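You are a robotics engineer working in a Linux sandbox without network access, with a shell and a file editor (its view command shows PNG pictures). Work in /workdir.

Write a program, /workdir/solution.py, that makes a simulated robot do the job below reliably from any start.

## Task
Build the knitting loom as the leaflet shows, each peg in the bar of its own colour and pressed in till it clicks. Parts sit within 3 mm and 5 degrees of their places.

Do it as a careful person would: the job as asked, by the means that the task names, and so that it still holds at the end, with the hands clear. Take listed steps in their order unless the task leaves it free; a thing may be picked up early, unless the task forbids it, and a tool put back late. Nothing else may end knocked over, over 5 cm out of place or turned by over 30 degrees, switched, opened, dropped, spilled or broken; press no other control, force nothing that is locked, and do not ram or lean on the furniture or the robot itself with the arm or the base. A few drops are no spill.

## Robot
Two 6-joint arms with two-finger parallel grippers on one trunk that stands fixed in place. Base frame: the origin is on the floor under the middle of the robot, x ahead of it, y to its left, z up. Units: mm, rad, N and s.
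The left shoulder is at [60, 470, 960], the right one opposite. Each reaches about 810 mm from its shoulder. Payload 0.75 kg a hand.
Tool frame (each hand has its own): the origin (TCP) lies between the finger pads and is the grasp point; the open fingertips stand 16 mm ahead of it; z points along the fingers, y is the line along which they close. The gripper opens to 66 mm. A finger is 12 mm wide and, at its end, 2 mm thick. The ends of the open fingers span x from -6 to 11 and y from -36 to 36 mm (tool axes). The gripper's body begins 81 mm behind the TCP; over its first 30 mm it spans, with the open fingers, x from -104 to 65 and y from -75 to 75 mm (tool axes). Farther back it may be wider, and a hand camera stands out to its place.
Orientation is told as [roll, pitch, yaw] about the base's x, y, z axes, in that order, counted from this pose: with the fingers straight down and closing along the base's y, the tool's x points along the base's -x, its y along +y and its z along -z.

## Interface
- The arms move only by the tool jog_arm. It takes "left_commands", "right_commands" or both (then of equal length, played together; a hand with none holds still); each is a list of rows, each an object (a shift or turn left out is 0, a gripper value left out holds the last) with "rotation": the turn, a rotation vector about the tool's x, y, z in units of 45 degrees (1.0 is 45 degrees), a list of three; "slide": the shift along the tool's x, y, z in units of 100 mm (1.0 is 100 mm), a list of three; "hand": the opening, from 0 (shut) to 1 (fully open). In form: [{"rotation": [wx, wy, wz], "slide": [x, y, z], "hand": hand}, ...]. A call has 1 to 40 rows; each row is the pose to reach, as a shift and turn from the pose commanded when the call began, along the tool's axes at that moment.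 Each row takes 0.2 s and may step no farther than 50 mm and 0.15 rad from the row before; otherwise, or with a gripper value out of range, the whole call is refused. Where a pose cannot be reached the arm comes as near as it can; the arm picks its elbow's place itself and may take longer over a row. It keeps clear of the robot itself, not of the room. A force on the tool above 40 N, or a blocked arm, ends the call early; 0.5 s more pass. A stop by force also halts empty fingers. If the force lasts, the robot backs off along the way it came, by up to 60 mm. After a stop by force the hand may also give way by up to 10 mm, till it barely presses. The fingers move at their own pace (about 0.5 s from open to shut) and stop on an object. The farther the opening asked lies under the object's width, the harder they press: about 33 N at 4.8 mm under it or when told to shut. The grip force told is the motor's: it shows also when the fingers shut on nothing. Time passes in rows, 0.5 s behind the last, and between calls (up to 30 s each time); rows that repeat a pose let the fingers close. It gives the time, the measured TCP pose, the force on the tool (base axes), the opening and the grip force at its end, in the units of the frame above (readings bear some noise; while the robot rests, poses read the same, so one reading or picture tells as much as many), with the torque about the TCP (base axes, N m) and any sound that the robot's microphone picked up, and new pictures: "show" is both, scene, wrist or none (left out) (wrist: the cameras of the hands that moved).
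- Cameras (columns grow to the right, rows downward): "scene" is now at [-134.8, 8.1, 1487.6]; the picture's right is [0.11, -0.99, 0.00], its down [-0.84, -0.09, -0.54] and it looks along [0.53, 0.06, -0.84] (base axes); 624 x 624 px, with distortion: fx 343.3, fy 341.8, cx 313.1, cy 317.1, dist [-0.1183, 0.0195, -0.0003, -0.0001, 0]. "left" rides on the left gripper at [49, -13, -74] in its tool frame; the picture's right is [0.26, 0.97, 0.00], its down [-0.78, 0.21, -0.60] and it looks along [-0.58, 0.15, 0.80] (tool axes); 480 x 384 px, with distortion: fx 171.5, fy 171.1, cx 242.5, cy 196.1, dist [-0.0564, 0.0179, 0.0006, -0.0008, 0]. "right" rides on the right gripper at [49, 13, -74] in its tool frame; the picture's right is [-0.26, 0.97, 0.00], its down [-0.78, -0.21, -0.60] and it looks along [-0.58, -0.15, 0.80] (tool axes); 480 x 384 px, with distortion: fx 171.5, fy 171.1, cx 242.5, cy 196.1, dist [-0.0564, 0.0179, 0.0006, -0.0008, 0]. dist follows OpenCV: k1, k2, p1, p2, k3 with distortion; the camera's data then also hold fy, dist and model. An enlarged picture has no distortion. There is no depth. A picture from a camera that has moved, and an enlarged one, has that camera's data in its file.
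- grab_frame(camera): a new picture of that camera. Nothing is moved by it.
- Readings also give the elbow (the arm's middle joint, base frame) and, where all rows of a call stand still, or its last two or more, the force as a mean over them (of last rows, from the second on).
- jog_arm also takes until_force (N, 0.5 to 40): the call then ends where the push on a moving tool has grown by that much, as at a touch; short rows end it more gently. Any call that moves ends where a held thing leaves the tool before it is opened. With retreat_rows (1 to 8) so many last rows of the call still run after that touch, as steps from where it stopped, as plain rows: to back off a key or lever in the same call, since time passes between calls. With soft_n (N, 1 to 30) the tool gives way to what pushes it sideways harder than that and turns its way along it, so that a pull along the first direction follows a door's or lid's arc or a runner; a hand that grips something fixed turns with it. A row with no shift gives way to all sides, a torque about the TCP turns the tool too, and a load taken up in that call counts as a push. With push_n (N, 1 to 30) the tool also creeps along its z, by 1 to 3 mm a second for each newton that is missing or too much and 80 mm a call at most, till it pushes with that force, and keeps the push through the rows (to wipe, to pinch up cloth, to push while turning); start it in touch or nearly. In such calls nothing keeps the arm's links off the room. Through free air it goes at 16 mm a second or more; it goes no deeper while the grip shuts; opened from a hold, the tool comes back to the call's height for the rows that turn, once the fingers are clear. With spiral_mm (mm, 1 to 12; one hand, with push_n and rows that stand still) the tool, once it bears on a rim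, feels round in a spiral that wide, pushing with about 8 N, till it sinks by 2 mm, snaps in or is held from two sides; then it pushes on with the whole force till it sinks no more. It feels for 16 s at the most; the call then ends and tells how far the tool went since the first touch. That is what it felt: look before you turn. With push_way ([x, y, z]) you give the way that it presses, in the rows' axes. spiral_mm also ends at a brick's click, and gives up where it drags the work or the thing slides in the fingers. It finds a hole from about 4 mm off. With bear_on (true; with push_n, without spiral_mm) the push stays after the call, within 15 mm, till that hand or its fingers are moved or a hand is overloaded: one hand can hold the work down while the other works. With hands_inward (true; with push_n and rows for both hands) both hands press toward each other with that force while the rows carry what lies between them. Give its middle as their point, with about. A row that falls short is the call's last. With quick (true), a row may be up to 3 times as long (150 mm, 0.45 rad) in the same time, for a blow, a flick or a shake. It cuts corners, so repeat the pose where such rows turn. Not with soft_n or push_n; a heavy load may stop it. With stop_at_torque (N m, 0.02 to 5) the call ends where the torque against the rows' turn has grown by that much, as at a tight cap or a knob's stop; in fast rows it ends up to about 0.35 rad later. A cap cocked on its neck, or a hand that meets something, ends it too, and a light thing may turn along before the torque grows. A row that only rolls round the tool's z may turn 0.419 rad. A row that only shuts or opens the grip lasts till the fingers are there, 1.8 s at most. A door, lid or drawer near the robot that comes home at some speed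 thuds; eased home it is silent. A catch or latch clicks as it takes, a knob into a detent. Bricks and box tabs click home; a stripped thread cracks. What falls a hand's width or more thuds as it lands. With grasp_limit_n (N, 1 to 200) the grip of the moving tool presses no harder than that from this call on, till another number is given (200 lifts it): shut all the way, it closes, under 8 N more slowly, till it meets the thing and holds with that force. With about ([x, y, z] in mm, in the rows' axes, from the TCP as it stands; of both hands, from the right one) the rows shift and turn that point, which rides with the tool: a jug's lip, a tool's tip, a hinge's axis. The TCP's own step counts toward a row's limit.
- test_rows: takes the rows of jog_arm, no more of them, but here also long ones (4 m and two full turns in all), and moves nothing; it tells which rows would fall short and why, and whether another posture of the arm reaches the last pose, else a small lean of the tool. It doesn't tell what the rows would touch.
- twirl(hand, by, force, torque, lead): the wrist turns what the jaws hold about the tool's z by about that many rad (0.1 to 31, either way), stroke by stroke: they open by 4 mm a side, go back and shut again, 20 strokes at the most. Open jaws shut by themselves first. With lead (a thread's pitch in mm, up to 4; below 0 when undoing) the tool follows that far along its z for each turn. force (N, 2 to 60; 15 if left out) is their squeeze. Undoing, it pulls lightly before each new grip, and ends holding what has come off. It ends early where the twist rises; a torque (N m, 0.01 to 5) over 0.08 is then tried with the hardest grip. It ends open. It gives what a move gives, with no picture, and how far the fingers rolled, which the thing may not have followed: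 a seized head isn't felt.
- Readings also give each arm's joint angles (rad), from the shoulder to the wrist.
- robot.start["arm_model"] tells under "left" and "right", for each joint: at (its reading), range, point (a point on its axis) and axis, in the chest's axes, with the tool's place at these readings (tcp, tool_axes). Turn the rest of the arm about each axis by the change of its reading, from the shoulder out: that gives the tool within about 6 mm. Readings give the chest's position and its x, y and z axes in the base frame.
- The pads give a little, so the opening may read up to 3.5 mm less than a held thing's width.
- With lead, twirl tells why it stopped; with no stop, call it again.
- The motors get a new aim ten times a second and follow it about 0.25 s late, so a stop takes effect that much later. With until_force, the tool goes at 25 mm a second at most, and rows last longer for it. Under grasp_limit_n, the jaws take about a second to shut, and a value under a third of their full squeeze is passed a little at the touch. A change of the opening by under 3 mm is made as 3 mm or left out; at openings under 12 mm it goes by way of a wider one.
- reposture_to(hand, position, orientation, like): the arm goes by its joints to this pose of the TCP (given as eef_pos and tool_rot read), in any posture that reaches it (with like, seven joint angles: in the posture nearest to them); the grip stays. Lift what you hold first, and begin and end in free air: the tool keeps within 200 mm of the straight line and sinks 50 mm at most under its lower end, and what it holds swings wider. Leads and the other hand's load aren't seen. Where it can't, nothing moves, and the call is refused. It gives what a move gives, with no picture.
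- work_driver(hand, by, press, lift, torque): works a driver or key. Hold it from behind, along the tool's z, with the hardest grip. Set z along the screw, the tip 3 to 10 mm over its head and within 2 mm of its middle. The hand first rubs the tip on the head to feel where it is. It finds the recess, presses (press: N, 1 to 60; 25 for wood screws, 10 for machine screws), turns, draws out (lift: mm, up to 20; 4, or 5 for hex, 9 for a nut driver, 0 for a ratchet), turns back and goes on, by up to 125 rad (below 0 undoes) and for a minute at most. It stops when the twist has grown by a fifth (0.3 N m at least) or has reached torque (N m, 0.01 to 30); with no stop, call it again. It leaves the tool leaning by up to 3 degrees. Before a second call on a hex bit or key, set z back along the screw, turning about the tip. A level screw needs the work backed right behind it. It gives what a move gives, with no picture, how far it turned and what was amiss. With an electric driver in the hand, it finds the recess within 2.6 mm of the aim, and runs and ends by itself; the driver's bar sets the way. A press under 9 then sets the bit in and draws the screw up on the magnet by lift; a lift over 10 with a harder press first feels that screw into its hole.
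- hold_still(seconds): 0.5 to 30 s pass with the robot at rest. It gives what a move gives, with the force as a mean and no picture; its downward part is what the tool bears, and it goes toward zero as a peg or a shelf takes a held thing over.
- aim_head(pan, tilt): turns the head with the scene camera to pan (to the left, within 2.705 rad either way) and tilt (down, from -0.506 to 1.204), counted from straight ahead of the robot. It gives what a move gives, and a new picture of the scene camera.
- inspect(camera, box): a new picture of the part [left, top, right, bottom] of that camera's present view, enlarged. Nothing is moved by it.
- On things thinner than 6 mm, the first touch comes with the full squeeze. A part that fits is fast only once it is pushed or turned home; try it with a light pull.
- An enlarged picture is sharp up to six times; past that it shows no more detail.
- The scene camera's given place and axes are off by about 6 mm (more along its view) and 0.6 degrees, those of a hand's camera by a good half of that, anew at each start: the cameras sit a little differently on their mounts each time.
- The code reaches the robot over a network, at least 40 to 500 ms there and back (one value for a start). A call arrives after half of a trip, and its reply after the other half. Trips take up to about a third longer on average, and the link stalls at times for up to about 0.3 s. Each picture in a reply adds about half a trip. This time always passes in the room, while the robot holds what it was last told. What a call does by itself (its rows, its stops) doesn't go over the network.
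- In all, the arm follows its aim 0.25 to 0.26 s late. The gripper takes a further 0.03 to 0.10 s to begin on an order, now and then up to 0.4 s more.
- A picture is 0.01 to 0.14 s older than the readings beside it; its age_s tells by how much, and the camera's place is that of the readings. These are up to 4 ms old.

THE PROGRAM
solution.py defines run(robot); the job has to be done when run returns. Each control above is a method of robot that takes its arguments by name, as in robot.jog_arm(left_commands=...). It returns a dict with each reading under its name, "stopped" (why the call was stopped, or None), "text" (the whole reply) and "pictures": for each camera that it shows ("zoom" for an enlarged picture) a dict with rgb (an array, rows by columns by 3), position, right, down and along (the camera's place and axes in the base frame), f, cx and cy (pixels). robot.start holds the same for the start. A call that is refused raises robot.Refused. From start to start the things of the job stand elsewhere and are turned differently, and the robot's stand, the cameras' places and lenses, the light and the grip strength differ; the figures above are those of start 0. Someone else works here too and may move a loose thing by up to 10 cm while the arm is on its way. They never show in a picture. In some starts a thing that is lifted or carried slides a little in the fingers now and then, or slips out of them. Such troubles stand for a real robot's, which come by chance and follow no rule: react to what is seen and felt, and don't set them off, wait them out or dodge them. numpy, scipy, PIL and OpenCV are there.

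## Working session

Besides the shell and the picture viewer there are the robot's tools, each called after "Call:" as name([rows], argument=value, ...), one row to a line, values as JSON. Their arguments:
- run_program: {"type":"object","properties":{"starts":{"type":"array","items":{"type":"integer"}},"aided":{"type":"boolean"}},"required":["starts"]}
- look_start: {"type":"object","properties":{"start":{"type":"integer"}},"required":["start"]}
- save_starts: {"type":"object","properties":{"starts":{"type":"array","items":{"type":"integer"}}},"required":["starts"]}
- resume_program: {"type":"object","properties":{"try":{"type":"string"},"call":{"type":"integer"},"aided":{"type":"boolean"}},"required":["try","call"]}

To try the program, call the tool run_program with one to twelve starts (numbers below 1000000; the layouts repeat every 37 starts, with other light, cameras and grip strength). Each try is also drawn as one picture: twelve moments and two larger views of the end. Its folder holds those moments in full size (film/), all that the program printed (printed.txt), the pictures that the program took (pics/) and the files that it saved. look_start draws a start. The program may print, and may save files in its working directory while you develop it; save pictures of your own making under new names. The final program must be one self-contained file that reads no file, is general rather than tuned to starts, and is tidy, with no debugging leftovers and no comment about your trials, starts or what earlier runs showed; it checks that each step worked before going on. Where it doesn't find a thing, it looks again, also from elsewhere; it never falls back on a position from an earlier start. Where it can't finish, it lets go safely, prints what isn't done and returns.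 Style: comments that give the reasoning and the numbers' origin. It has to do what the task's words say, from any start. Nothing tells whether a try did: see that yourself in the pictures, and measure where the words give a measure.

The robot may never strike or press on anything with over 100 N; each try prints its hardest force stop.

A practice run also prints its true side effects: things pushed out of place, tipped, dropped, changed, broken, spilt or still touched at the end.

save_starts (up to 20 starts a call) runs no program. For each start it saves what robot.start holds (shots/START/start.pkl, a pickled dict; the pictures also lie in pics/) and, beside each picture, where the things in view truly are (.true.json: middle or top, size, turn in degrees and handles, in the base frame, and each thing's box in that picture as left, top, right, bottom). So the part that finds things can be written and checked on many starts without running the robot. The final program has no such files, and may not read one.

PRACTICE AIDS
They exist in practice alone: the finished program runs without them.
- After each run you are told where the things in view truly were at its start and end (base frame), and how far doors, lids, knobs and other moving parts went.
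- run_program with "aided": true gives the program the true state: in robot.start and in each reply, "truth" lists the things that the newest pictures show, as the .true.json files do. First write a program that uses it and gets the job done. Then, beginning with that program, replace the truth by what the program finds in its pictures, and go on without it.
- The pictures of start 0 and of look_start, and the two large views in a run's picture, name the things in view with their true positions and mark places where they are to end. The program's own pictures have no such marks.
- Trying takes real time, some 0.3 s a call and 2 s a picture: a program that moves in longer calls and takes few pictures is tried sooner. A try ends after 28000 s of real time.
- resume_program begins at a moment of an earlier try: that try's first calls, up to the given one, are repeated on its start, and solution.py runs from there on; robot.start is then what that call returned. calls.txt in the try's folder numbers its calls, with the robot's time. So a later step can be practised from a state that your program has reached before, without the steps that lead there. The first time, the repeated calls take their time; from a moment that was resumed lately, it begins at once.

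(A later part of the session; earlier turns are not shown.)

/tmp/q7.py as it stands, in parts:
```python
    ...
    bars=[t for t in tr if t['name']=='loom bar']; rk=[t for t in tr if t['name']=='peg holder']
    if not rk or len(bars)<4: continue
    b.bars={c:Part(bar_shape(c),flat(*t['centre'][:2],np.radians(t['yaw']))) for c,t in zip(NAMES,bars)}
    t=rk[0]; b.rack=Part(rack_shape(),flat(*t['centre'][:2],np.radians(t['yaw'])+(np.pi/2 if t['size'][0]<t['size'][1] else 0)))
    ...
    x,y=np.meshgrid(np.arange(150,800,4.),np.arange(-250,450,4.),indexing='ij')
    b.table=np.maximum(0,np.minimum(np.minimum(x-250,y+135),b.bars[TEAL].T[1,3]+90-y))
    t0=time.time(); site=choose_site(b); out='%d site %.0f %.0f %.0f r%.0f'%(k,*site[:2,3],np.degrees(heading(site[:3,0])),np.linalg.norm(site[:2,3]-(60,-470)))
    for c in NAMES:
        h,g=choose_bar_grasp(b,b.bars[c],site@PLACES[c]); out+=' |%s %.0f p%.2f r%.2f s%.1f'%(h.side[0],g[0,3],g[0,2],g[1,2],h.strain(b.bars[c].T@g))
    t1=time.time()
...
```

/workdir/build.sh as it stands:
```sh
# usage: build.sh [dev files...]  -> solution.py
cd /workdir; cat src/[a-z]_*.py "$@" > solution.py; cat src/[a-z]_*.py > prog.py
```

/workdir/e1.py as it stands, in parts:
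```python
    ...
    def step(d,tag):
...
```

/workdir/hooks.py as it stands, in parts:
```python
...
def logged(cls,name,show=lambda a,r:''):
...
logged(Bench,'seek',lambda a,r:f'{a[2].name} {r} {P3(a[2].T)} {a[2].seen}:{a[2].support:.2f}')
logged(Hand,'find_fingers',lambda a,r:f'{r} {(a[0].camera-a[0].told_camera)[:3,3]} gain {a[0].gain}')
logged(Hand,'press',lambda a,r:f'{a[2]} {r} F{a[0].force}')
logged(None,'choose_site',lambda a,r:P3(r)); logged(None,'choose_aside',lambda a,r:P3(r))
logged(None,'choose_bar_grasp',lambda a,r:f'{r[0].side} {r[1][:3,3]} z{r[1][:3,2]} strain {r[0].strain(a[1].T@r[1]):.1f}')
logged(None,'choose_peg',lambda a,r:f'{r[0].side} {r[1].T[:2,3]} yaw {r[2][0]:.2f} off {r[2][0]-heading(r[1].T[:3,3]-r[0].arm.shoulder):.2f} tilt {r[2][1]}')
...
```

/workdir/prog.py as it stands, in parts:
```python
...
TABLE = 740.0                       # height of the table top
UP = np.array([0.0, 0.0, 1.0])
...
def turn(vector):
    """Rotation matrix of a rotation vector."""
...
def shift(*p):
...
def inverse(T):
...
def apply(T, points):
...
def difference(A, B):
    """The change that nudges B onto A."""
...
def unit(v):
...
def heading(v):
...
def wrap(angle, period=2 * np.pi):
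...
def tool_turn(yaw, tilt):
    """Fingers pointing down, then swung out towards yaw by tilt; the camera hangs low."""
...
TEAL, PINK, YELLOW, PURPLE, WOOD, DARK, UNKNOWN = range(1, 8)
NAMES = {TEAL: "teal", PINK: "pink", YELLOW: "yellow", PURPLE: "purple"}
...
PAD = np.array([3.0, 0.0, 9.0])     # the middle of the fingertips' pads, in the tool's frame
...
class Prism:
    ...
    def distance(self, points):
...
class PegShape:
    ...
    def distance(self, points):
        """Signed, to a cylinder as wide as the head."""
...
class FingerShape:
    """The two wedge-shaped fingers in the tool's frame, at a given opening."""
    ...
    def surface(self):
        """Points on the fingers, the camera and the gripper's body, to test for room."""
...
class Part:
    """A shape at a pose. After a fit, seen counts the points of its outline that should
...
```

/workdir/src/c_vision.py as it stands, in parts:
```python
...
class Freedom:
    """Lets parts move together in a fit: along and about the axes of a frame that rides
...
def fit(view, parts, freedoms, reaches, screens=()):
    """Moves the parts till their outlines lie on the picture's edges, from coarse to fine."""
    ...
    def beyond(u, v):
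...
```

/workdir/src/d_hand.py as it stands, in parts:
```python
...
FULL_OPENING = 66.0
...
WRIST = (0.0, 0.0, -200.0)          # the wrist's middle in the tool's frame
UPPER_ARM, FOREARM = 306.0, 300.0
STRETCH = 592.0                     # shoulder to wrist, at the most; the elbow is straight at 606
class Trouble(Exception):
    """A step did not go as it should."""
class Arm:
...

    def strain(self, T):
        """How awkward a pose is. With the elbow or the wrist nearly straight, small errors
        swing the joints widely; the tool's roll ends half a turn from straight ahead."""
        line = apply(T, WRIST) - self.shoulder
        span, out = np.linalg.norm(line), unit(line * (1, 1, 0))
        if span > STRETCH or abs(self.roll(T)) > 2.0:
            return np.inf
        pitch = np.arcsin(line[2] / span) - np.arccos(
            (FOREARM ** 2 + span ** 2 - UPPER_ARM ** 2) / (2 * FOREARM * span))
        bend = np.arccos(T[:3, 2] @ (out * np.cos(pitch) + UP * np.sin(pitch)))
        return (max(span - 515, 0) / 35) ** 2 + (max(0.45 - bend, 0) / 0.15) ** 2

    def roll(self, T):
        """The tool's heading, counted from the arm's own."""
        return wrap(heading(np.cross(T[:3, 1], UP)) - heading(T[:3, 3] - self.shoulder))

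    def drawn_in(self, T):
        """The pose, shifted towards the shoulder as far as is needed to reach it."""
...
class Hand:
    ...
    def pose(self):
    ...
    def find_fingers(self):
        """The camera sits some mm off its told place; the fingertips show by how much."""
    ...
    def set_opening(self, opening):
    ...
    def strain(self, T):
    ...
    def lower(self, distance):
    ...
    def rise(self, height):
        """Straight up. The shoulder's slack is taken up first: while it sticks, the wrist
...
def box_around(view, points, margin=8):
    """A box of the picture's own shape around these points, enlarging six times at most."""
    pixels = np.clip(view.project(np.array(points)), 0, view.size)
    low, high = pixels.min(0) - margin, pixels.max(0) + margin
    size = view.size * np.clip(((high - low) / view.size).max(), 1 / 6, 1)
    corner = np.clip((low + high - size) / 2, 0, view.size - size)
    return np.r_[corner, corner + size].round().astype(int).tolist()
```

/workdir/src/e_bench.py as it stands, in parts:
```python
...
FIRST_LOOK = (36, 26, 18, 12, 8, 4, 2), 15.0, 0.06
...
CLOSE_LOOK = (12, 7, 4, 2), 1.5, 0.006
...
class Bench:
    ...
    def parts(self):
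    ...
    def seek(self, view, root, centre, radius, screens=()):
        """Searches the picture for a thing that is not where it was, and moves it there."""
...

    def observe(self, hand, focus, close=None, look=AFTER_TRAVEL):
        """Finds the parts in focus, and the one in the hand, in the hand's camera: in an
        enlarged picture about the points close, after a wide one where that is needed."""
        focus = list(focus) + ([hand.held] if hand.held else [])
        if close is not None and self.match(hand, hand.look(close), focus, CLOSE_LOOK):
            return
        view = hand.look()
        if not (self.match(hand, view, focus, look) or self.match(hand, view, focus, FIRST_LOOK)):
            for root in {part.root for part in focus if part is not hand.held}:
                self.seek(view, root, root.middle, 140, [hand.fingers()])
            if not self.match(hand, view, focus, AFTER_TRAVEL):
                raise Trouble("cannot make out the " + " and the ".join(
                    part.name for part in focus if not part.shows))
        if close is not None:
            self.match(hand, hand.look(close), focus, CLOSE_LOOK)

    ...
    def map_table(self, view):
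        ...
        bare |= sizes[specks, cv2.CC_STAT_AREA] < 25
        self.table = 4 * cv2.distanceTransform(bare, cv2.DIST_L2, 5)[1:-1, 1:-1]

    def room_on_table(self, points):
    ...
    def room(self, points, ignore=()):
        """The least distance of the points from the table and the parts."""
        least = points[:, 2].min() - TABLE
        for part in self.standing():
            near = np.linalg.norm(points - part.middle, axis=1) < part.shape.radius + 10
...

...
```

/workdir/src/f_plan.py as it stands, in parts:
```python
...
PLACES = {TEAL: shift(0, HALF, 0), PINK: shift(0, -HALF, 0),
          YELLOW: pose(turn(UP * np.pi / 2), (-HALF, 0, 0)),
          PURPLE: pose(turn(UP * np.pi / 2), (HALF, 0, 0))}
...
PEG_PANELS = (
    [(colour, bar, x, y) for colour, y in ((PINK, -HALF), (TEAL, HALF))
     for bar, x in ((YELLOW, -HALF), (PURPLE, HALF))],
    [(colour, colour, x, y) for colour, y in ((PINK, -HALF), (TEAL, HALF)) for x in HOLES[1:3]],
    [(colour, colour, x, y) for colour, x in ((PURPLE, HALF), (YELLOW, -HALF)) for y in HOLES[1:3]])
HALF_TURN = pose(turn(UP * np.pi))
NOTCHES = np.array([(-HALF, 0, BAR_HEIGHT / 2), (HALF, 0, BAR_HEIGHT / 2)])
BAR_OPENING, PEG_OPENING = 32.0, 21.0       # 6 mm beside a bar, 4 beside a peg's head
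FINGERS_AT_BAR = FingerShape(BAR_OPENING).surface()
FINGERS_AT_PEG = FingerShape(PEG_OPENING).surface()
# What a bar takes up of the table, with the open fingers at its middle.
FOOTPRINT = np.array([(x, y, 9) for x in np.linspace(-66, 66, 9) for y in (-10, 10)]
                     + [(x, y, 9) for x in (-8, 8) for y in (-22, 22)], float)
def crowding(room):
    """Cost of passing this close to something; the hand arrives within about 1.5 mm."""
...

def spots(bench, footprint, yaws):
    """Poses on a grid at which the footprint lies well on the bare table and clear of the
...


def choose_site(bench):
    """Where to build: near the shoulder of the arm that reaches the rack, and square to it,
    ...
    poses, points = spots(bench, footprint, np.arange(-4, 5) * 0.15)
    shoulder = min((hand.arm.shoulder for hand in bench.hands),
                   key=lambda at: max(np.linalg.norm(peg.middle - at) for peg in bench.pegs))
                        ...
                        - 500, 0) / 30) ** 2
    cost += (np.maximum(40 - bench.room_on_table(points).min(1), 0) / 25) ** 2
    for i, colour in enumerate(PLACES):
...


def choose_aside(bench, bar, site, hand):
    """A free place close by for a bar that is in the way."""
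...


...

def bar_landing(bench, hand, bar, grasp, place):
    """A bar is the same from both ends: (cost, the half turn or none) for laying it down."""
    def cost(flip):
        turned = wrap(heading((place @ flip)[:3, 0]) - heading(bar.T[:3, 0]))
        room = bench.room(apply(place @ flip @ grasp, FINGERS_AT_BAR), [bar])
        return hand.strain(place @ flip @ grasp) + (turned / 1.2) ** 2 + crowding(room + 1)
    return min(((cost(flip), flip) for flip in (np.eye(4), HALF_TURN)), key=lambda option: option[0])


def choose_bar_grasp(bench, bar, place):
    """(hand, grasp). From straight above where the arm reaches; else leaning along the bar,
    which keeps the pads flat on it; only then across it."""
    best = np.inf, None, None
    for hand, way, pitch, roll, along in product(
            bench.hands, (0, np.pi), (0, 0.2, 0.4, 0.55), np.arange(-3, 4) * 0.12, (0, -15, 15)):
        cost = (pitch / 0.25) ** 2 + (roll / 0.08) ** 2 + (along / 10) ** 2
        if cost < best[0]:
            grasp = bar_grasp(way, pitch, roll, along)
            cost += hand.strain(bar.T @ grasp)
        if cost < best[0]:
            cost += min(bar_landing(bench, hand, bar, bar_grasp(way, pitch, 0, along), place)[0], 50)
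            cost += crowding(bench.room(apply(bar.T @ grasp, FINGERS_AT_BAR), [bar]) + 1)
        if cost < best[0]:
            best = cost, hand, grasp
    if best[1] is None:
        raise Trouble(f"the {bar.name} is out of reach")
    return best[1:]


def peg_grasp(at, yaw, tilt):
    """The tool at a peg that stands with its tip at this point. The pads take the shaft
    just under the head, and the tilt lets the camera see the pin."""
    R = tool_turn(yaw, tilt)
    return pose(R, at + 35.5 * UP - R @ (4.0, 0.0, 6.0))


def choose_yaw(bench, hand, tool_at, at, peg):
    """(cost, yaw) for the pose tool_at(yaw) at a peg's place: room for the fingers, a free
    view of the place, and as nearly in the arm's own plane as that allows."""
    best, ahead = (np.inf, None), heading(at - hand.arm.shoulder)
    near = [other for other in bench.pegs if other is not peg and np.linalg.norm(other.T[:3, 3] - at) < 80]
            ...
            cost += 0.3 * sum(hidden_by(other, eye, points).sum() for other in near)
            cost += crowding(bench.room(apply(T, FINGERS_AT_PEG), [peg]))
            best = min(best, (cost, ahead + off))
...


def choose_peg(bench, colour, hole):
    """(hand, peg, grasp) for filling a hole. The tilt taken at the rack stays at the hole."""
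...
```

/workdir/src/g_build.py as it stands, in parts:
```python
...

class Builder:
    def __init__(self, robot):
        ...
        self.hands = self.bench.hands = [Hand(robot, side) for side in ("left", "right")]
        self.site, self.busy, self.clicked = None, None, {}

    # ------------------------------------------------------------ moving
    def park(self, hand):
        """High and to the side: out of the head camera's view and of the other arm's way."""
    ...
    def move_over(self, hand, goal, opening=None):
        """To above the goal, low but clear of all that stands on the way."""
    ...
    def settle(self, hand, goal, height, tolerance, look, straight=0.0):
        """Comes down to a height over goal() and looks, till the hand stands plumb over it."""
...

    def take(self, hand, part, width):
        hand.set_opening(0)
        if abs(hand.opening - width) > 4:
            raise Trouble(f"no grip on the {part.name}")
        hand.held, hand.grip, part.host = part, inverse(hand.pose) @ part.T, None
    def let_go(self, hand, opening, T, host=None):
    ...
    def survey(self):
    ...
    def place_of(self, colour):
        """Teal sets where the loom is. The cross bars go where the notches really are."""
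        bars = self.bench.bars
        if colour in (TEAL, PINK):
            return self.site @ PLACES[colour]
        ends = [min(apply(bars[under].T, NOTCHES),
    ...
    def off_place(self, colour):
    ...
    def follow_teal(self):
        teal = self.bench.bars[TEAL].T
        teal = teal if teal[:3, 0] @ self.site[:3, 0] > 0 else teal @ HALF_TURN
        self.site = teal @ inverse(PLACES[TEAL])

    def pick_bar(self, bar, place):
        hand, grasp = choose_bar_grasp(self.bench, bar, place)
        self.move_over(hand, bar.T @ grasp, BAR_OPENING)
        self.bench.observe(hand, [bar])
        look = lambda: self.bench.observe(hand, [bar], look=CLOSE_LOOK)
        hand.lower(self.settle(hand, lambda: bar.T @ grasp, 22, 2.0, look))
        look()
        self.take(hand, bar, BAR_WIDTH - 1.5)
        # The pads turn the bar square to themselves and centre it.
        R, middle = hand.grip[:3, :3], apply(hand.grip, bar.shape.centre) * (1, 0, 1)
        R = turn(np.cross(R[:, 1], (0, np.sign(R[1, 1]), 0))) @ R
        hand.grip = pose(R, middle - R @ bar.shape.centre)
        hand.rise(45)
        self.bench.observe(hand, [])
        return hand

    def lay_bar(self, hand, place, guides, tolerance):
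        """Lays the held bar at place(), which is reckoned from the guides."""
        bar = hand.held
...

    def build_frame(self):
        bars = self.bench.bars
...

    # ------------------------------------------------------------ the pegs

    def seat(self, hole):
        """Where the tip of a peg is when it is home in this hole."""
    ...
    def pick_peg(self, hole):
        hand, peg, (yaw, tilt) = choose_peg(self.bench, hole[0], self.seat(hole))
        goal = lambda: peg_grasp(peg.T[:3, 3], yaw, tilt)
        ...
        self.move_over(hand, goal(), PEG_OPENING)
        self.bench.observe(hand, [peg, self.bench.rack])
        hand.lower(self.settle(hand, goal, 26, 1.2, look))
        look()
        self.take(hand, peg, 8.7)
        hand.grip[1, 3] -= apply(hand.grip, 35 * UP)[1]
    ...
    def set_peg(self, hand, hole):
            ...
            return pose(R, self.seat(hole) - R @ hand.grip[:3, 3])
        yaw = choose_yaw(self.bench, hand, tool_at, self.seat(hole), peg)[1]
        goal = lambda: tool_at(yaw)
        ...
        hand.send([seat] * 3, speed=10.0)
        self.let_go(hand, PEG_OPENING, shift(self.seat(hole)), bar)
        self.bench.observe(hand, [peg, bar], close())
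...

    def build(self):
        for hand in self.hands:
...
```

View /workdir/runs/020_start0/film.png

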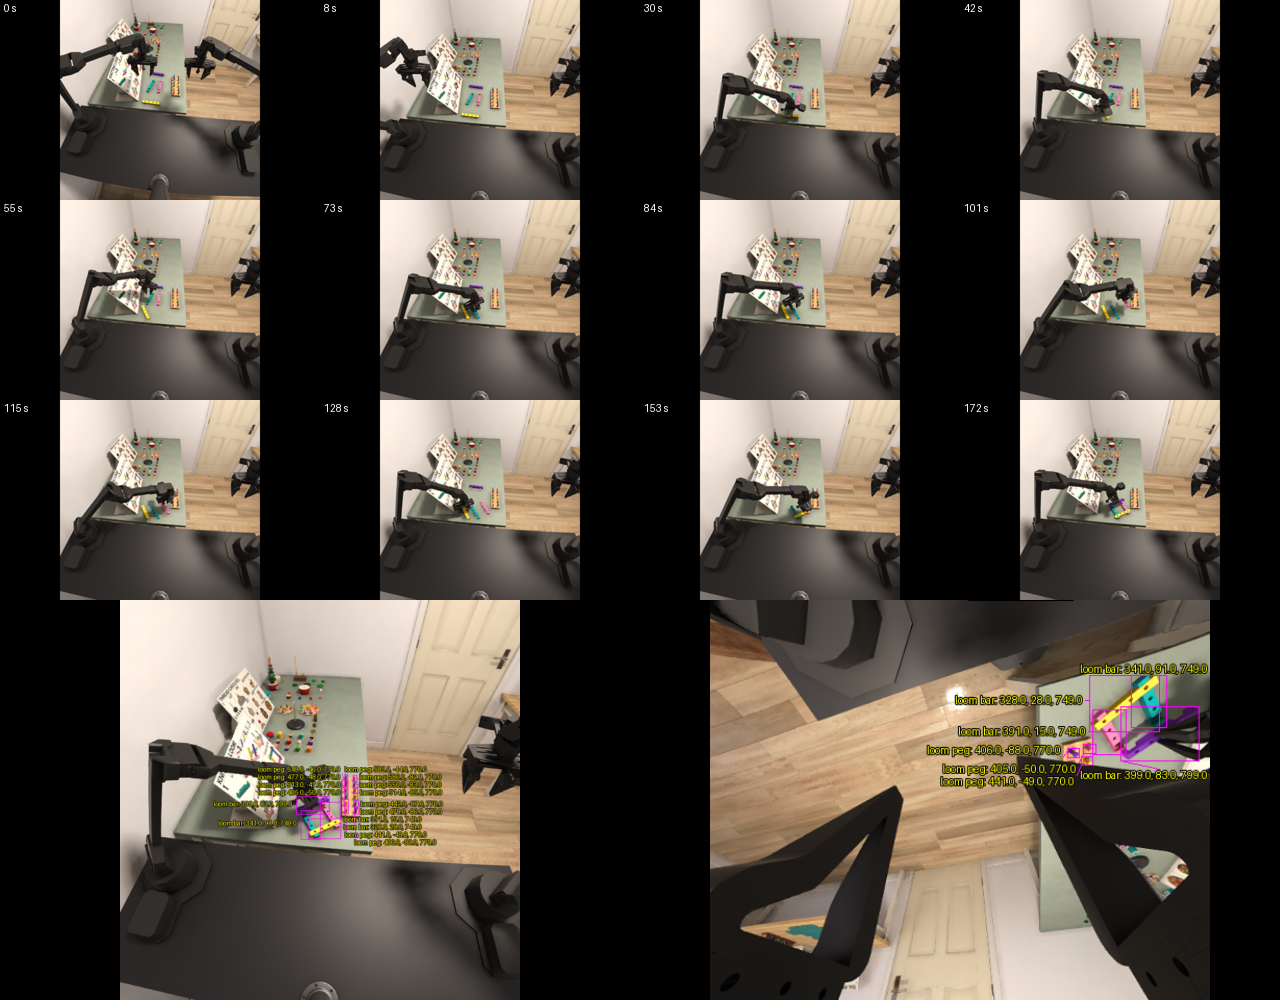

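```bash
cd /workdir; python3 - <<'E'
s=open('src/d_hand.py').read()
old=s[s.index('    def strain(self, T):\n        """How awkward'):s.index('    def roll(self, T):')]
new='''    def strain(self, T):
        """How awkward a pose is. With the elbow or the wrist nearly straight, small errors
        swing the joints widely; the tool's roll ends half a turn from straight ahead."""
        line = apply(T, WRIST) - self.shoulder
        span, out = np.linalg.norm(line), unit(line * (1, 1, 0))
        if span > STRETCH or abs(self.roll(T)) > 2.0:
            return np.inf
        upper = np.arcsin(line[2] / span) + np.arccos(
            (UPPER_ARM ** 2 + span ** 2 - FOREARM ** 2) / (2 * UPPER_ARM * span))
        elbow = self.shoulder + UPPER_ARM * (out * np.cos(upper) + UP * np.sin(upper))
        bend = np.arccos(T[:3, 2] @ unit(apply(T, WRIST) - elbow))
        # On the left, the upper arm reaches over the leaflet: it is 265 mm high, and with
        # its near corner 240 mm from the shoulder the arm clears it by 10 mm at 0.3 rad.
        too_low = max(0.3 - upper, 0) * (elbow[1] > 280)
        return (max(span - 515, 0) / 35) ** 2 + (max(0.45 - bend, 0) / 0.15) ** 2 + (too_low / 0.012) ** 2

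'''
s=s.replace(old,new)
open('src/d_hand.py','w').write(s)

s=open('src/e_bench.py').read()
s=s.replace("""        self.table = 4 * cv2.distanceTransform(bare, cv2.DIST_L2, 5)[1:-1, 1:-1]
""","""        inside, outside = (cv2.distanceTransform(mask, cv2.DIST_L2, 5) for mask in (bare, 1 - bare))
        self.table = 4 * (inside - outside)[1:-1, 1:-1]
""")
s=s.replace('''        """The least distance of the points from the table and the parts."""
        least = points[:, 2].min() - TABLE
''','''        """The least distance of the points from the table, the parts and the leaflet, which
        rises 1.5 mm for each mm behind the left border of the bare table."""
        height, left = points[:, 2] - TABLE, (points[:, 0] > 290) & (points[:, 1] > 100)
        behind = np.maximum(-self.room_on_table(points), 0) * left
        least = (height - 1.5 * behind - 8 * (behind > 0)).min()
''')
s=s.replace('''    def observe(self, hand, focus''','''    def seek_held(self, hand, view, grips):
        """Tries these poses of the held part in the fingers, and keeps the one that fits."""
        part, best = hand.held, (0.0, hand.grip)
        for grip in grips:
            part.T = hand.pose @ grip
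            give = Freedom([part], [4, 1, 4, 0.08, 0.15, 0.08], hand.pose @ shift(PAD))
            fit(view, [part], [give], FIRST_LOOK[0][1:], [hand.fingers()])
            if part.shows and part.support > best[0]:
                best = part.support, inverse(hand.pose) @ part.T
            if best[0] > 0.85:
                break
        hand.grip = best[1]
        part.T = hand.pose @ hand.grip

    def observe(self, hand, focus''')
s=s.replace('''            for root in {part.root for part in focus if part is not hand.held}:
                self.seek(view, root, root.middle, 140, [hand.fingers()])
''','''            missing = {part.root for part in focus if not part.shows}
            for root in missing - {hand.held}:
                self.seek(view, root, root.middle, 140, [hand.fingers()])
            if hand.held in missing:
                self.seek_held(hand, view, [about_pads(turn([0, swivel, 0])) @ hand.grip
                                            for swivel in (0, -0.25, 0.25, -0.5, 0.5)])
''')
open('src/e_bench.py','w').write(s)

s=open('src/d_hand.py').read()
s+='''def about_pads(R):
    """A turn about the fingertips' pads, in the tool's frame."""
    return pose(R, PAD - R @ PAD)


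'''
s=s.replace("round().astype(int).tolist()\n\ndef about","round().astype(int).tolist()\n\n\ndef about")
open('src/d_hand.py','w').write(s)

s=open('src/f_plan.py').read()
old=s[s.index('def choose_aside'):s.index('def peg_grasp')]
new='''def bar_landing(bench, hand, bar, grasp, place):
    """A bar is the same from both ends: (cost, the half turn or none) for laying it down."""
    def cost(flip):
        turned = wrap(heading((place @ flip)[:3, 0]) - heading(bar.T[:3, 0]))
        room = bench.room(apply(place @ flip @ grasp, FINGERS_AT_BAR), [bar])
        return hand.strain(place @ flip @ grasp) + (turned / 1.2) ** 2 + crowding(room + 1)
    return min(((cost(flip), flip) for flip in (np.eye(4), HALF_TURN)), key=lambda option: option[0])


def choose_aside(bench, hand, site):
    """A free place for the held bar: close by, off the site and easy to reach again."""
    bar = hand.held
    poses, points = spots(bench, FOOTPRINT, heading(bar.T[:3, 0]) + np.arange(-3, 4) * 0.45)
    others = [other for other in bench.bars.values() if other is not bar]
    others += [Part(bar.shape, site @ place) for place in PLACES.values()]
    room = np.min([other.distance(points).min(1) for other in others], 0)
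    cost = (np.maximum(22 - room, 0) / 4) ** 2 + np.linalg.norm(poses[:, :3, 3] - bar.middle, axis=1) / 100
    cost += abs(wrap(heading(poses[:, :3, 0].T) - heading(bar.T[:3, 0]))) + beyond(poses, hand, 530, 25)
    likely = cost.argsort()[:80]
    return poses[min(likely, key=lambda i: cost[i] + bar_landing(
        bench, hand, bar, inverse(hand.grip), poses[i])[0])]


def bar_grasp(yaw, pitch, roll, along, fingers):
    """The tool in a bar's frame, the fingers astride it and their tips 4 mm above the table."""
    R = turn(UP * yaw) @ turn([roll, 0, 0]) @ tool_turn(0, pitch)
    T = pose(R, (along, 0, 0) - R @ (PAD + (6 * pitch, 0, 0)))
    return shift((4 - apply(T, fingers)[:, 2].min()) * UP) @ T


def choose_bar_grasp(bench, bar, place):
    """(hand, grasp, is it square). From straight above where the arm reaches, else leaning
    along the bar. A bar that is too far for that is pinched askew, which turns it towards
    the arm; such a grip serves only to fetch it nearer."""
    best = np.inf, None, None, None
    for skew, roll, pitch, along, hand, way in product(
            (0, -0.3, 0.3, -0.55, 0.55, -0.8, 0.8), (0, -0.1, 0.1), (0, 0.15, 0.3, 0.45, 0.58, 0.7),
            (0, -12, 12, -25, 25), bench.hands, (0, np.pi)):
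        square = not (skew or roll or abs(along) > 12 or pitch > 0.5)
        cost = (pitch / 0.3) ** 2 + (skew / 0.45) ** 2 + (roll / 0.1) ** 2 + (along / 20) ** 2
        cost += 0 if square else 5
        if cost < best[0]:
            fingers = FINGERS_AT_BAR if square else FINGERS_WIDE
            grasp = bar_grasp(way + skew, pitch, roll, along, fingers)
            cost += hand.strain(bar.T @ grasp)
        if cost < best[0]:
            cost += crowding(bench.room(apply(bar.T @ grasp, fingers)) + 1)
            if square and place is not None:
                cost += bar_landing(bench, hand, bar, grasp, place)[0]
        if cost < best[0]:
            best = cost, hand, grasp, square
    if best[1] is None:
        raise Trouble(f"the {bar.name} is out of reach")
    return best[1:]


'''
s=s.replace(old,new)
s=s.replace("FINGERS_AT_PEG = FingerShape(PEG_OPENING).surface()\n","FINGERS_AT_PEG = FingerShape(PEG_OPENING).surface()\nFINGERS_WIDE = FingerShape(FULL_OPENING).surface()\n")
s=s.replace('''def spots(bench''','''def beyond(poses, hand, radius, scale):
    """Cost of lying farther than radius from the hand's shoulder."""
    reach = np.linalg.norm(poses[:, :2, 3] - hand.arm.shoulder[:2], axis=1)
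    return (np.maximum(reach - radius, 0) / scale) ** 2


def spots(bench''')
old=s[s.index('    shoulder = min((hand.arm'):s.index('    cost += (np.maximum(40 - bench')]
new='''    hand = min(bench.hands, key=lambda hand: max(
        np.linalg.norm(peg.middle - hand.arm.shoulder) for peg in bench.pegs))
    askew = heading(poses[:, :3, 0].T) - heading((poses[:, :3, 3] - hand.arm.shoulder).T)
    cost = beyond(poses, hand, 540, 45) + beyond(poses, bench.hands[0], 500, 30)
    cost += (wrap(askew, np.pi / 2) / 0.4) ** 2
'''
s=s.replace(old,new)
open('src/f_plan.py','w').write(s)

s=open('src/g_build.py').read()
old=s[s.index('    def pick_bar'):s.index('    def lay_bar')]
new='''    def pick_bar(self, bar, place):
        """Gives the hand, and whether its grip is square enough for laying the bar exactly."""
        hand, grasp, square = choose_bar_grasp(self.bench, bar, place)
        self.move_over(hand, bar.T @ grasp, BAR_OPENING if square else FULL_OPENING)
        self.find_again(hand, bar, [bar])
        look = lambda: self.bench.observe(hand, [bar], look=CLOSE_LOOK)
        hand.lower(self.settle(hand, lambda: bar.T @ grasp, 22, 2.0, look))
        look()
        self.take(hand, bar, 15, 34)
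        hand.rise(35)
        # The pads centre the bar and turn it square to themselves, or part of the way.
        across = hand.grip[:3, 1] * np.sign(hand.grip[1, 1])
        askew = unit(np.cross(across, (0, 1, 0))) * np.arccos(min(across[1], 1))
        grips = [about_pads(turn(askew * share)) @ hand.grip for share in (1, 0.7, 0.4, 0)]
        self.bench.seek_held(hand, hand.look(), grips)
        return hand, square

'''
s=s.replace(old,new)
s=s.replace('''    def take(self, hand, part, width):
        hand.set_opening(0)
        if abs(hand.opening - width) > 4:
''','''    def find_again(self, hand, part, focus):
        """The first look on arrival. A grasp that was chosen for another place is void."""
        before = part.T
        self.bench.observe(hand, focus)
        change = difference(part.T, before)
        if np.linalg.norm(change[:3]) > 15 or abs(change[5]) > 0.2 and part not in self.bench.pegs:
            raise Moved()

    def take(self, hand, part, least, most):
        hand.set_opening(0)
        if not least < hand.opening < most:
''')
s=s.replace("self.take(hand, peg, 8.7)","self.take(hand, peg, 6, 13)")
s=s.replace("self.bench.observe(hand, [peg, self.bench.rack])","self.find_again(hand, peg, [peg, self.bench.rack])")
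old=s[s.index('    def build_frame'):s.index('    # ------------------------------------------------------------ the pegs')]
new='''    def add_bar(self, colour):
        """One move towards having this bar in its place; notes it as joined once it is."""
        bars, hand, square = self.bench.bars, self.holder(), True
        bar, guides = bars[colour], [bars[guide] for guide in self.joined[:2]]
        if not hand and self.off_place(colour) < (1.3 if guides else 6.0):
            bar.host = guides[0] if guides else None
            self.joined.append(colour)
            return
        footprint = apply(self.place_of(colour), FOOTPRINT)
        in_the_way = [other for other in bars.values() if other is not bar
                      and other.colour not in self.joined and other.distance(footprint).min() < 12]
        if not hand:
            hand, square = (self.pick_bar(in_the_way[0], None) if in_the_way
                            else self.pick_bar(bar, self.place_of(colour)))
        if hand.held is bar and square and not in_the_way:
            self.lay_bar(hand, lambda: self.place_of(colour), guides, 0.7 if guides else 2.0)
        else:
            aside = choose_aside(self.bench, hand, self.site)
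            self.lay_bar(hand, lambda: aside, [], 3.0)

'''
s=s.replace(old,new)
s=s.replace('''        bars = self.bench.bars
        if colour in (TEAL, PINK):''','''        bars = self.bench.bars
        self.follow_teal()
        if colour in (TEAL, PINK):''')
s=s.replace('''        teal = self.bench.bars[TEAL].T
        teal = teal if teal[:3, 0] @ self.site[:3, 0] > 0 else teal @ HALF_TURN
        self.site = teal @ inverse(PLACES[TEAL])
''','''        if self.joined:
            teal = self.bench.bars[TEAL].T
            teal = teal if teal[:3, 0] @ self.site[:3, 0] > 0 else teal @ HALF_TURN
            self.site = teal @ inverse(PLACES[TEAL])
''')
s=s.replace('''        self.site, self.busy, self.clicked = None, None, {}
''','''        self.site, self.busy = None, None
        self.joined, self.clicked = [], {}      # the bars' colours; the pegs by their holes

    def holder(self):
        return next((hand for hand in self.hands if hand.held), None)
''')
s=s.replace('''class Builder:''','''class Moved(Trouble):
    """A thing was found in another place than planned for."""


class Builder:''')
old=s[s.index('    def build(self):'):]
new='''    def step(self):
        """Does the next thing that the leaflet asks for; False when nothing is left."""
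        for colour in PLACES:
            if colour not in self.joined:
                self.add_bar(colour)
                return True
        for panel in PEG_PANELS:
            holes = [hole for hole in panel if hole not in self.clicked]
            if holes:
                # The far ones first, so that no peg stands between the camera and a hole.
                hole = max(holes, key=lambda hole: np.linalg.norm(self.seat(hole) - self.hands[1].arm.shoulder))
                self.set_peg(self.holder() or self.pick_peg(hole), hole)
                return True
        return False

    def build(self):
        for hand in self.hands:
            self.park(hand)
            hand.find_fingers()
        self.survey()
        self.site = choose_site(self.bench)
        for _ in range(40):
            try:
                if not self.step():
                    break
            except Moved:
                pass
        for hand in self.hands:
            self.park(hand)


def run(robot):
    Builder(robot).build()
'''
s=s.replace(old,new)
open('src/g_build.py','w').write(s)
s=open('hooks.py').read()
s=s.replace("z{r[1][:3,2]} strain","z{r[1][:3,2]} y{r[1][:3,1]} {r[2]} strain")
s=s.replace("logged(Hand,'find_f","logged(Bench,'seek_held',lambda a,r:f'{a[1].held.seen}:{a[1].held.support:.2f} {a[1].grip[:3,3]} x{a[1].grip[:3,0]*57.3} z{a[1].grip[:3,2]*57.3} w{a[1].opening}')\nlogged(Hand,'find_f")
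open('hooks.py','w').write(s)
s=open('/tmp/q7.py').read()
s=s.replace("    if not rk or len(bars)<4: continue\n","    pg=np.array([t['centre'][:2] for t in tr if t['name']=='loom peg'])\n    if not rk: rk=[dict(centre=pg.mean(0),yaw=[t['yaw'] for t in tr if t['name']=='loom peg'][0]-90,size=[2,1])]\n")
s=s.replace("np.maximum(0,np.minimum(np.minimum(x-250,y+135),b.bars[TEAL].T[1,3]+90-y))","np.minimum(np.minimum(x-255,y+130),b.bars[TEAL].T[1,3]+85-y)")
s=s.replace("h,g=choose_bar_grasp(b,b.bars[c],site@PLACES[c]); out+=' |%s %.0f p%.2f r%.2f s%.1f'%(h.side[0],g[0,3],g[0,2],g[1,2],h.strain(b.bars[c].T@g))","h,g,sq=choose_bar_grasp(b,b.bars[c],site@PLACES[c]); out+=' |%s%s %.0f p%.2f k%.2f r%.1f s%.1f c%.0f'%(h.side[0],'' if sq else '*',g[0,3],np.arccos(-g[2,2]),np.arcsin(g[0,1]),g[2,1],h.strain(b.bars[c].T@g),b.room(apply(b.bars[c].T@g,FINGERS_AT_BAR if sq else FINGERS_WIDE))); b.bars[c].T=site@PLACES[c]")
open('/tmp/q7.py','w').write(s)
E
sh build.sh dbg.py hooks.py; python3 /tmp/q7.py
```

```text
0 site 352 64 0 r609 |l 3 p0.00 k0.00 r0.0 s0.1 c4 |l 2 p0.30 k0.00 r0.0 s0.3 c4 |l 9 p0.00 k-0.00 r0.0 s0.0 c4 |l* 11 p0.59 k0.55 r0.1 s1.8 c4 0.6 2.1
      r65/4/11/1 r45/5/11/1 r45/11/11/0 r45/5/11/0 r55/5/4/1 l55/6/4/3 r45/4/4/0 r45/4/3/2 r55/11/9/1 r65/11/3/1 r55/11/9/0 r45/11/4/0
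1 site 352 64 -9 r609 |l 3 p0.00 k0.00 r0.0 s0.0 c4 |l 2 p0.30 k0.00 r0.0 s1.1 c4 |l -3 p0.00 k-0.00 r0.0 s0.0 c2 |l* 11 p0.59 k0.55 r0.1 s1.5 c4 0.6 2.0
      l45/7/11/1 r55/5/11/0 r45/4/11/0 r45/4/11/0 r55/11/3/2 l65/4/4/3 r45/4/5/0 l45/11/3/1 r55/11/11/0 r45/4/4/0 r45/11/11/0 r45/11/5/0
2 site 352 88 -9 r630 |l* 3 p0.00 k0.30 r0.0 s0.0 c4 |l -10 p0.30 k0.00 r0.0 s0.0 c4 |l 9 p0.00 k-0.00 r0.0 s0.0 c4 |l 11 p0.45 k-0.00 r0.0 s1.5 c4 0.5 1.8
      l45/11/11/1 r55/5/11/1 r45/7/11/0 r45/7/11/0 r65/8/4/2 r65/4/2/5 r45/8/4/0 r45/4/3/3 r55/4/11/1 r55/5/5/0 r55/11/11/0 r45/11/5/0
3 site 364 40 -34 r594 |l 3 p0.00 k0.00 r0.0 s0.0 c4 |l 3 p0.15 k0.00 r0.0 s0.0 c4 |l -3 p0.00 k-0.00 r0.0 s0.0 c4 |l* 12 p0.58 k0.55 r0.0 s1.7 c4 0.6 2.1
      r55/6/11/0 r55/3/11/0 r45/8/11/0 r45/8/11/0 r65/4/3/1 r65/4/2/5 r45/7/4/1 l65/6/6/1 r45/11/11/0 r55/11/11/0 r55/11/3/1 r45/11/8/0
4 site 460 196 -34 r777 |l 3 p0.00 k0.00 r0.0 s0.0 c4 |l 3 p0.00 k0.00 r0.0 s0.0 c4 |l -3 p0.00 k-0.00 r0.0 s0.0 c4 |l 11 p0.45 k-0.00 r0.0 s1.2 c4 0.5 1.4
      l35/6/11/1 l45/8/11/0 l45/7/11/2 l45/8/11/0 l35/5/11/0 l45/4/5/1 l45/8/5/1 l55/4/4/2 l45/11/4/2 l55/11/4/1 l72/12/1/5 l55/11/2/7
5 site 364 64 -17 r614 |l 3 p0.00 k0.00 r0.0 s0.0 c4 |l 13 p0.45 k0.00 r0.0 s0.6 c4 |l -3 p0.00 k-0.00 r0.0 s0.0 c4 |l* 11 p0.45 k0.30 r0.0 s1.5 c3 0.5 2.2
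      r65/4/11/1 r55/4/11/1 r45/4/11/0 r45/5/11/0 r65/8/4/1 l55/4/10/2 l55/5/11/1 r45/4/4/4 r55/11/11/0 r55/11/11/0 r45/4/6/0 r45/11/5/0
6 site 364 52 -17 r604 |l* 3 p0.00 k0.30 r0.0 s0.0 c4 |l 3 p0.15 k0.00 r0.0 s0.0 c3 |l -3 p0.00 k-0.00 r0.0 s0.0 c4 |l* 11 p0.45 k0.30 r0.0 s1.5 c4 0.6 2.3
      r55/5/11/1 r55/5/11/0 r45/5/11/0 r45/11/11/0 l55/6/11/1 r55/6/2/5 r55/4/5/1 l45/5/4/0 r55/11/11/0 r45/11/11/0 r45/11/6/0 r45/11/5/0
7 site 352 64 -9 r609 |l 3 p0.00 k0.00 r0.0 s0.0 c4 |l 2 p0.30 k0.00 r0.0 s0.3 c4 |l -3 p0.00 k-0.00 r0.0 s0.0 c4 |l* 12 p0.58 k0.30 r0.0 s1.4 c4 0.6 2.1
      r65/4/11/1 r55/4/11/0 l45/7/11/0 r45/5/11/0 r55/5/3/2 l65/4/4/3 l45/7/6/0 l45/5/3/1 r55/4/11/0 r45/11/4/0 r45/11/11/0 r45/11/5/0
8 site 352 76 -9 r619 |l 15 p0.15 k0.00 r0.0 s0.0 c4 |l 3 p0.15 k0.00 r0.0 s1.5 c4 |l -3 p0.00 k-0.00 r0.0 s0.0 c4 |l* 12 p0.58 k0.30 r0.0 s2.1 c4 0.6 2.1
      l45/4/11/1 r55/4/11/1 l45/11/11/0 r45/11/11/0 r65/5/4/1 l65/11/4/2 l45/9/7/0 r45/4/3/3 r55/11/11/1 r45/11/4/0 r45/11/11/0 r45/11/5/0
9 site 376 100 -17 r652 |l 3 p0.00 k0.00 r0.0 s0.0 c4 |l 3 p0.15 k0.00 r0.0 s0.2 c4 |l -3 p0.00 k-0.00 r0.0 s0.0 c3 |l* -3 p0.10 k-0.00 r0.1 s2.9 c4 0.5 2.1
      l45/4/11/1 r65/3/11/2 l45/11/11/0 r45/6/11/0 r65/11/4/4 l65/2/8/2 l45/9/6/0 r55/4/2/4 r55/11/11/3 r55/11/11/1 r55/11/4/1 r45/11/5/1
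10 site 364 88 -17 r635 |l 3 p0.00 k0.00 r0.0 s0.0 c4 |l* -15 p0.10 k-0.00 r0.1 s0.2 c4 |l -3 p0.00 k-0.00 r0.0 s0.0 c4 |l 11 p0.45 k-0.00 r0.0 s1.3 c4 0.6 2.2
      l45/8/11/1 l45/9/11/2 l45/8/11/0 r45/4/11/0 l55/4/11/2 l65/11/7/2 r55/5/4/1 l45/5/4/1 l45/10/3/2 r55/11/11/0 r55/11/4/0 r45/11/5/0
11 site 352 76 -9 r619 |l 3 p0.15 k0.00 r0.0 s0.0 c4 |l -10 p0.30 k0.00 r0.0 s1.9 c4 |l -3 p0.00 k-0.00 r0.0 s0.0 c4 |l 11 p0.45 k-0.00 r0.0 s2.3 c4 0.6 2.2
      l45/8/11/1 r55/5/11/1 l45/7/11/0 r45/4/11/0 l45/4/11/1 l65/4/4/2 r45/11/4/0 l45/8/3/1 l45/8/3/1 r45/11/4/0 r55/11/11/0 r45/11/5/0
12 site 352 88 -9 r630 |l 15 p0.00 k0.00 r0.0 s0.2 c4 |l 15 p0.15 k0.00 r0.0 s0.5 c4 |l* 3 p0.00 k0.55 r0.0 s0.0 c3 |l* 12 p0.58 k0.30 r0.0 s1.0 c4 0.7 2.1
      l55/4/11/2 r55/4/11/1 r45/9/11/0 r45/8/11/0 l65/11/11/1 l65/4/4/2 r55/4/4/0 r55/4/2/5 r55/11/11/1 r55/10/5/0 r55/11/11/0 r55/11/4/0
13 site 364 40 -34 r594 |l 3 p0.00 k0.00 r0.0 s0.0 c4 |l 2 p0.30 k0.00 r0.0 s0.4 c4 |l -3 p0.00 k-0.00 r0.0 s0.0 c4 |l* 12 p0.58 k0.30 r0.0 s1.8 c4 0.7 2.5
      r55/5/11/0 r55/5/11/0 r45/4/11/0 r45/5/11/0 r55/7/3/2 l65/5/4/1 l55/11/8/1 r45/4/1/5 r55/4/11/0 r45/6/11/0 r45/11/5/0 r45/11/8/0
14 site 364 52 -34 r604 |l 3 p0.00 k0.00 r0.0 s0.0 c4 |l 3 p0.15 k0.00 r0.0 s1.2 c4 |l* -3 p0.00 k0.30 r0.0 s0.0 c4 |l* 11 p0.59 k0.55 r0.1 s2.0 c4 0.8 2.3
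      r55/6/11/1 r55/4/11/1 r45/3/11/0 l55/4/11/1 r55/4/3/2 r55/6/1/5 l55/8/8/1 l65/9/6/1 r55/11/11/0 r45/4/11/0 r35/11/8/0 r45/11/8/0
15 site 364 52 -17 r604 |l 3 p0.00 k0.00 r0.0 s0.0 c4 |l -10 p0.30 k0.00 r0.0 s0.5 c4 |l -15 p0.00 k-0.00 r0.0 s0.0 c4 |l* -1 p0.59 k0.79 r0.1 s2.0 c4 0.6 1.9
      l45/7/11/0 r55/5/11/0 r45/4/11/0 r45/4/11/0 l45/8/6/1 r55/4/2/5 r45/5/4/1 l45/11/4/0 r55/6/11/0 r45/11/11/0 r45/11/6/0 r45/11/5/0
16 site 364 52 -34 r604 |l* 3 p0.00 k0.30 r0.0 s0.0 c4 |l* 14 p0.15 k-0.30 r0.0 s0.4 c4 |l* 22 p0.00 k-0.00 r0.0 s0.0 c3 |l* 12 p0.58 k0.55 r0.0 s1.6 c4 0.8 2.2
      r55/5/11/1 l45/7/11/0 r45/3/11/0 r45/4/11/0 r55/6/3/2 l65/4/4/1 l55/8/8/1 l65/5/6/1 r55/5/11/0 r55/11/11/0 r45/11/5/0 r45/11/8/0
17 site 364 40 -34 r594 |l 3 p0.00 k0.00 r0.0 s0.2 c4 |l -10 p0.30 k0.00 r0.0 s0.3 c4 |l 9 p0.00 k-0.00 r0.0 s0.0 c1 |l* -1 p0.71 k0.79 r0.1 s3.8 c4 0.7 2.0
      r55/5/11/0 r55/4/11/0 r45/7/11/0 r45/6/11/0 r65/4/3/1 r65/11/2/5 r55/5/4/1 r45/11/1/5 r45/11/11/0 r55/11/11/0 r45/4/5/0 r45/11/8/0
18 site 352 52 -9 r598 |l -9 p0.00 k0.00 r0.0 s0.0 c4 |l 15 p0.15 k0.00 r0.0 s0.1 c4 |l -15 p0.00 k-0.00 r0.0 s0.0 c2 |l* -2 p0.46 k0.55 r0.1 s2.1 c4 0.6 1.8
      r55/4/11/1 r55/4/11/0 r45/3/11/0 r45/10/11/0 r55/5/4/1 r55/6/1/5 r55/5/7/1 r45/11/4/3 r55/4/11/0 r45/11/4/0 r45/11/11/0 r45/11/5/0
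19 site 364 52 -34 r604 |l* 3 p0.00 k0.30 r0.0 s0.0 c4 |l* -9 p0.00 k0.30 r0.0 s0.2 c3 |l -3 p0.00 k-0.00 r0.0 s0.0 c3 |l* 12 p0.70 k0.30 r0.0 s1.7 c4 0.7 2.2
      r55/5/11/1 r55/4/11/1 r45/10/11/0 r45/3/11/0 r55/6/3/2 l65/4/4/1 r55/11/4/1 l65/4/6/1 r45/4/11/0 r55/11/11/0 r45/11/5/0 r45/11/8/0
```

```bash
cd /workdir; python3 - <<'E'
s=open('src/f_plan.py').read()
s=s.replace("BAR_OPENING, PEG_OPENING = 32.0, 21.0       # 6 mm beside a bar, 4 beside a peg's head\n","BAR_OPENING = 32.0                          # 6 mm beside a bar\nPEG_OPENING, PEG_RELEASE = 21.0, 17.5       # 4 and 2 mm beside a peg's head\n")
s=s.replace("FINGERS_AT_PEG = FingerShape(PEG_OPENING).surface()\n","FINGERS_AT_PEG = FingerShape(PEG_OPENING).surface()\nFINGERS_AT_HOLE = np.vstack([FingerShape(opening).surface() for opening in (8.6, PEG_RELEASE)])\n")
s=s.replace("def choose_yaw(bench, hand, tool_at, at, peg):","def choose_yaw(bench, hand, tool_at, at, peg, fingers):").replace("apply(T, FINGERS_AT_PEG), [peg]","apply(T, fingers), [peg]")
old=s[s.index('def choose_peg('):]
new='''def choose_peg(bench, colour, hole, busy):
    """(hand, peg, (yaw, tilt)) for filling a hole. The tilt taken at the rack stays at the
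    hole, and the hand that is at work is preferred."""
    best = np.inf, None, None, None
    for hand, tilt in product(bench.hands, (0.55, 0.45, 0.65, 0.35, 0.72)):
        there = ((tilt - 0.52) / 0.15) ** 2 + 1.5 * (hand is not busy)
        if there < best[0]:
            there += choose_yaw(bench, hand, lambda yaw: peg_grasp(hole, yaw, tilt), hole, None,
                                FINGERS_AT_HOLE)[0]
        for peg in bench.pegs:
            if peg.colour == colour and peg.host is bench.rack and there < best[0]:
                at = peg.T[:3, 3]
                cost, yaw = choose_yaw(bench, hand, lambda yaw: peg_grasp(at, yaw, tilt), at, peg,
                                       FINGERS_AT_PEG)
                if there + cost < best[0]:
                    best = there + cost, hand, peg, (yaw, tilt)
    if best[1] is None:
        raise Trouble(f"no {NAMES[colour]} peg within reach")
    return best[1:]


'''
s=s.replace(old,new)
open('src/f_plan.py','w').write(s)
s=open('src/g_build.py').read()
s=s.replace("choose_peg(self.bench, hole[0], self.seat(hole))","choose_peg(self.bench, hole[0], self.seat(hole), self.busy)").replace("self.seat(hole), peg)[1]","self.seat(hole), peg, FINGERS_AT_HOLE)[1]").replace("self.let_go(hand, PEG_OPENING,","self.let_go(hand, PEG_RELEASE,")
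open('src/g_build.py','w').write(s)
E
sh build.sh dbg.py hooks.py; cat > sl.sh <<'E'
# short log: sl.sh run [from-regex]
cut -c1-${W:-170} /workdir/runs/$1*/log.txt | sed -n "/${2:-.}/,\$p" | grep -v '^  File\|^    [a-z~ ]*[(~^]'
E
```

```text
(no output)
```

Call:
run_program(starts=[0], aided=true)

```text
start 0: the program ran to its end; ended at 245 s after 144 calls; force stops 0; side effects: loom purple is still touched; picture: runs/021_start0/film.png
truly, at the start (base frame, mm): loom bar middle [474.0, 150.0, 749.0], turned -15.0 degrees; loom bar middle [476.0, 72.0, 749.0], turned -2.0 degrees; loom bar middle [304.0, 123.0, 749.0], turned 87.0 degrees; loom bar middle [624.0, 114.0, 749.0], turned 85.0 degrees; loom peg middle [442.0, -87.0, 770.0], turned 92.0 degrees; loom peg middle [550.0, -83.0, 770.0], turned 92.0 degrees; loom peg middle [405.0, -50.0, 770.0], turned 92.0 degrees; loom peg middle [513.0, -47.0, 770.0], turned 92.0 degrees; loom peg middle [477.0, -48.0, 770.0], turned 92.0 degrees; loom peg middle [585.0, -44.0, 770.0], turned 92.0 degrees; loom peg middle [514.0, -85.0, 770.0], turned 92.0 degrees; loom peg middle [586.0, -82.0, 770.0], turned 92.0 degrees; loom peg middle [441.0, -49.0, 770.0], turned 92.0 degrees; loom peg middle [478.0, -86.0, 770.0], turned 92.0 degrees; loom peg middle [549.0, -46.0, 770.0], turned 92.0 degrees; loom peg middle [406.0, -88.0, 770.0], turned 92.0 degrees
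truly, at the end (base frame, mm): loom bar middle [342.0, 91.0, 749.0], turned 35.0 degrees; loom bar middle [393.0, 17.0, 749.0], turned 34.0 degrees; loom bar middle [331.0, 28.0, 749.0], turned 125.0 degrees; loom bar middle [401.0, 86.0, 795.0], turned 124.0 degrees; loom peg middle [442.0, -87.0, 770.0], turned 92.0 degrees; loom peg middle [550.0, -83.0, 770.0], turned 92.0 degrees; loom peg middle [405.0, -50.0, 770.0], turned 92.0 degrees; loom peg middle [513.0, -47.0, 770.0], turned 92.0 degrees; loom peg middle [477.0, -48.0, 770.0], turned 92.0 degrees; loom peg middle [585.0, -44.0, 770.0], turned 92.0 degrees; loom peg middle [514.0, -85.0, 770.0], turned 92.0 degrees; loom peg middle [586.0, -82.0, 770.0], turned 92.0 degrees; loom peg middle [441.0, -49.0, 770.0], turned 92.0 degrees; loom peg middle [478.0, -86.0, 770.0], turned 92.0 degrees; loom peg middle [549.0, -46.0, 770.0], turned 92.0 degrees; loom peg middle [406.0, -88.0, 770.0], turned 92.0 degrees
1308, in lay_bar
    self.bench.observe(hand, guides)
    ~~~~~~~~~~~~~~~~~~^^^^^^^^^^^^^^
  File "solution.py", line 942, in observe
    raise Trouble("cannot make out the " + " and the ".join(
        part.name for part in focus if not part.shows))
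<run_path>.Trouble: cannot make out the pink bar
```

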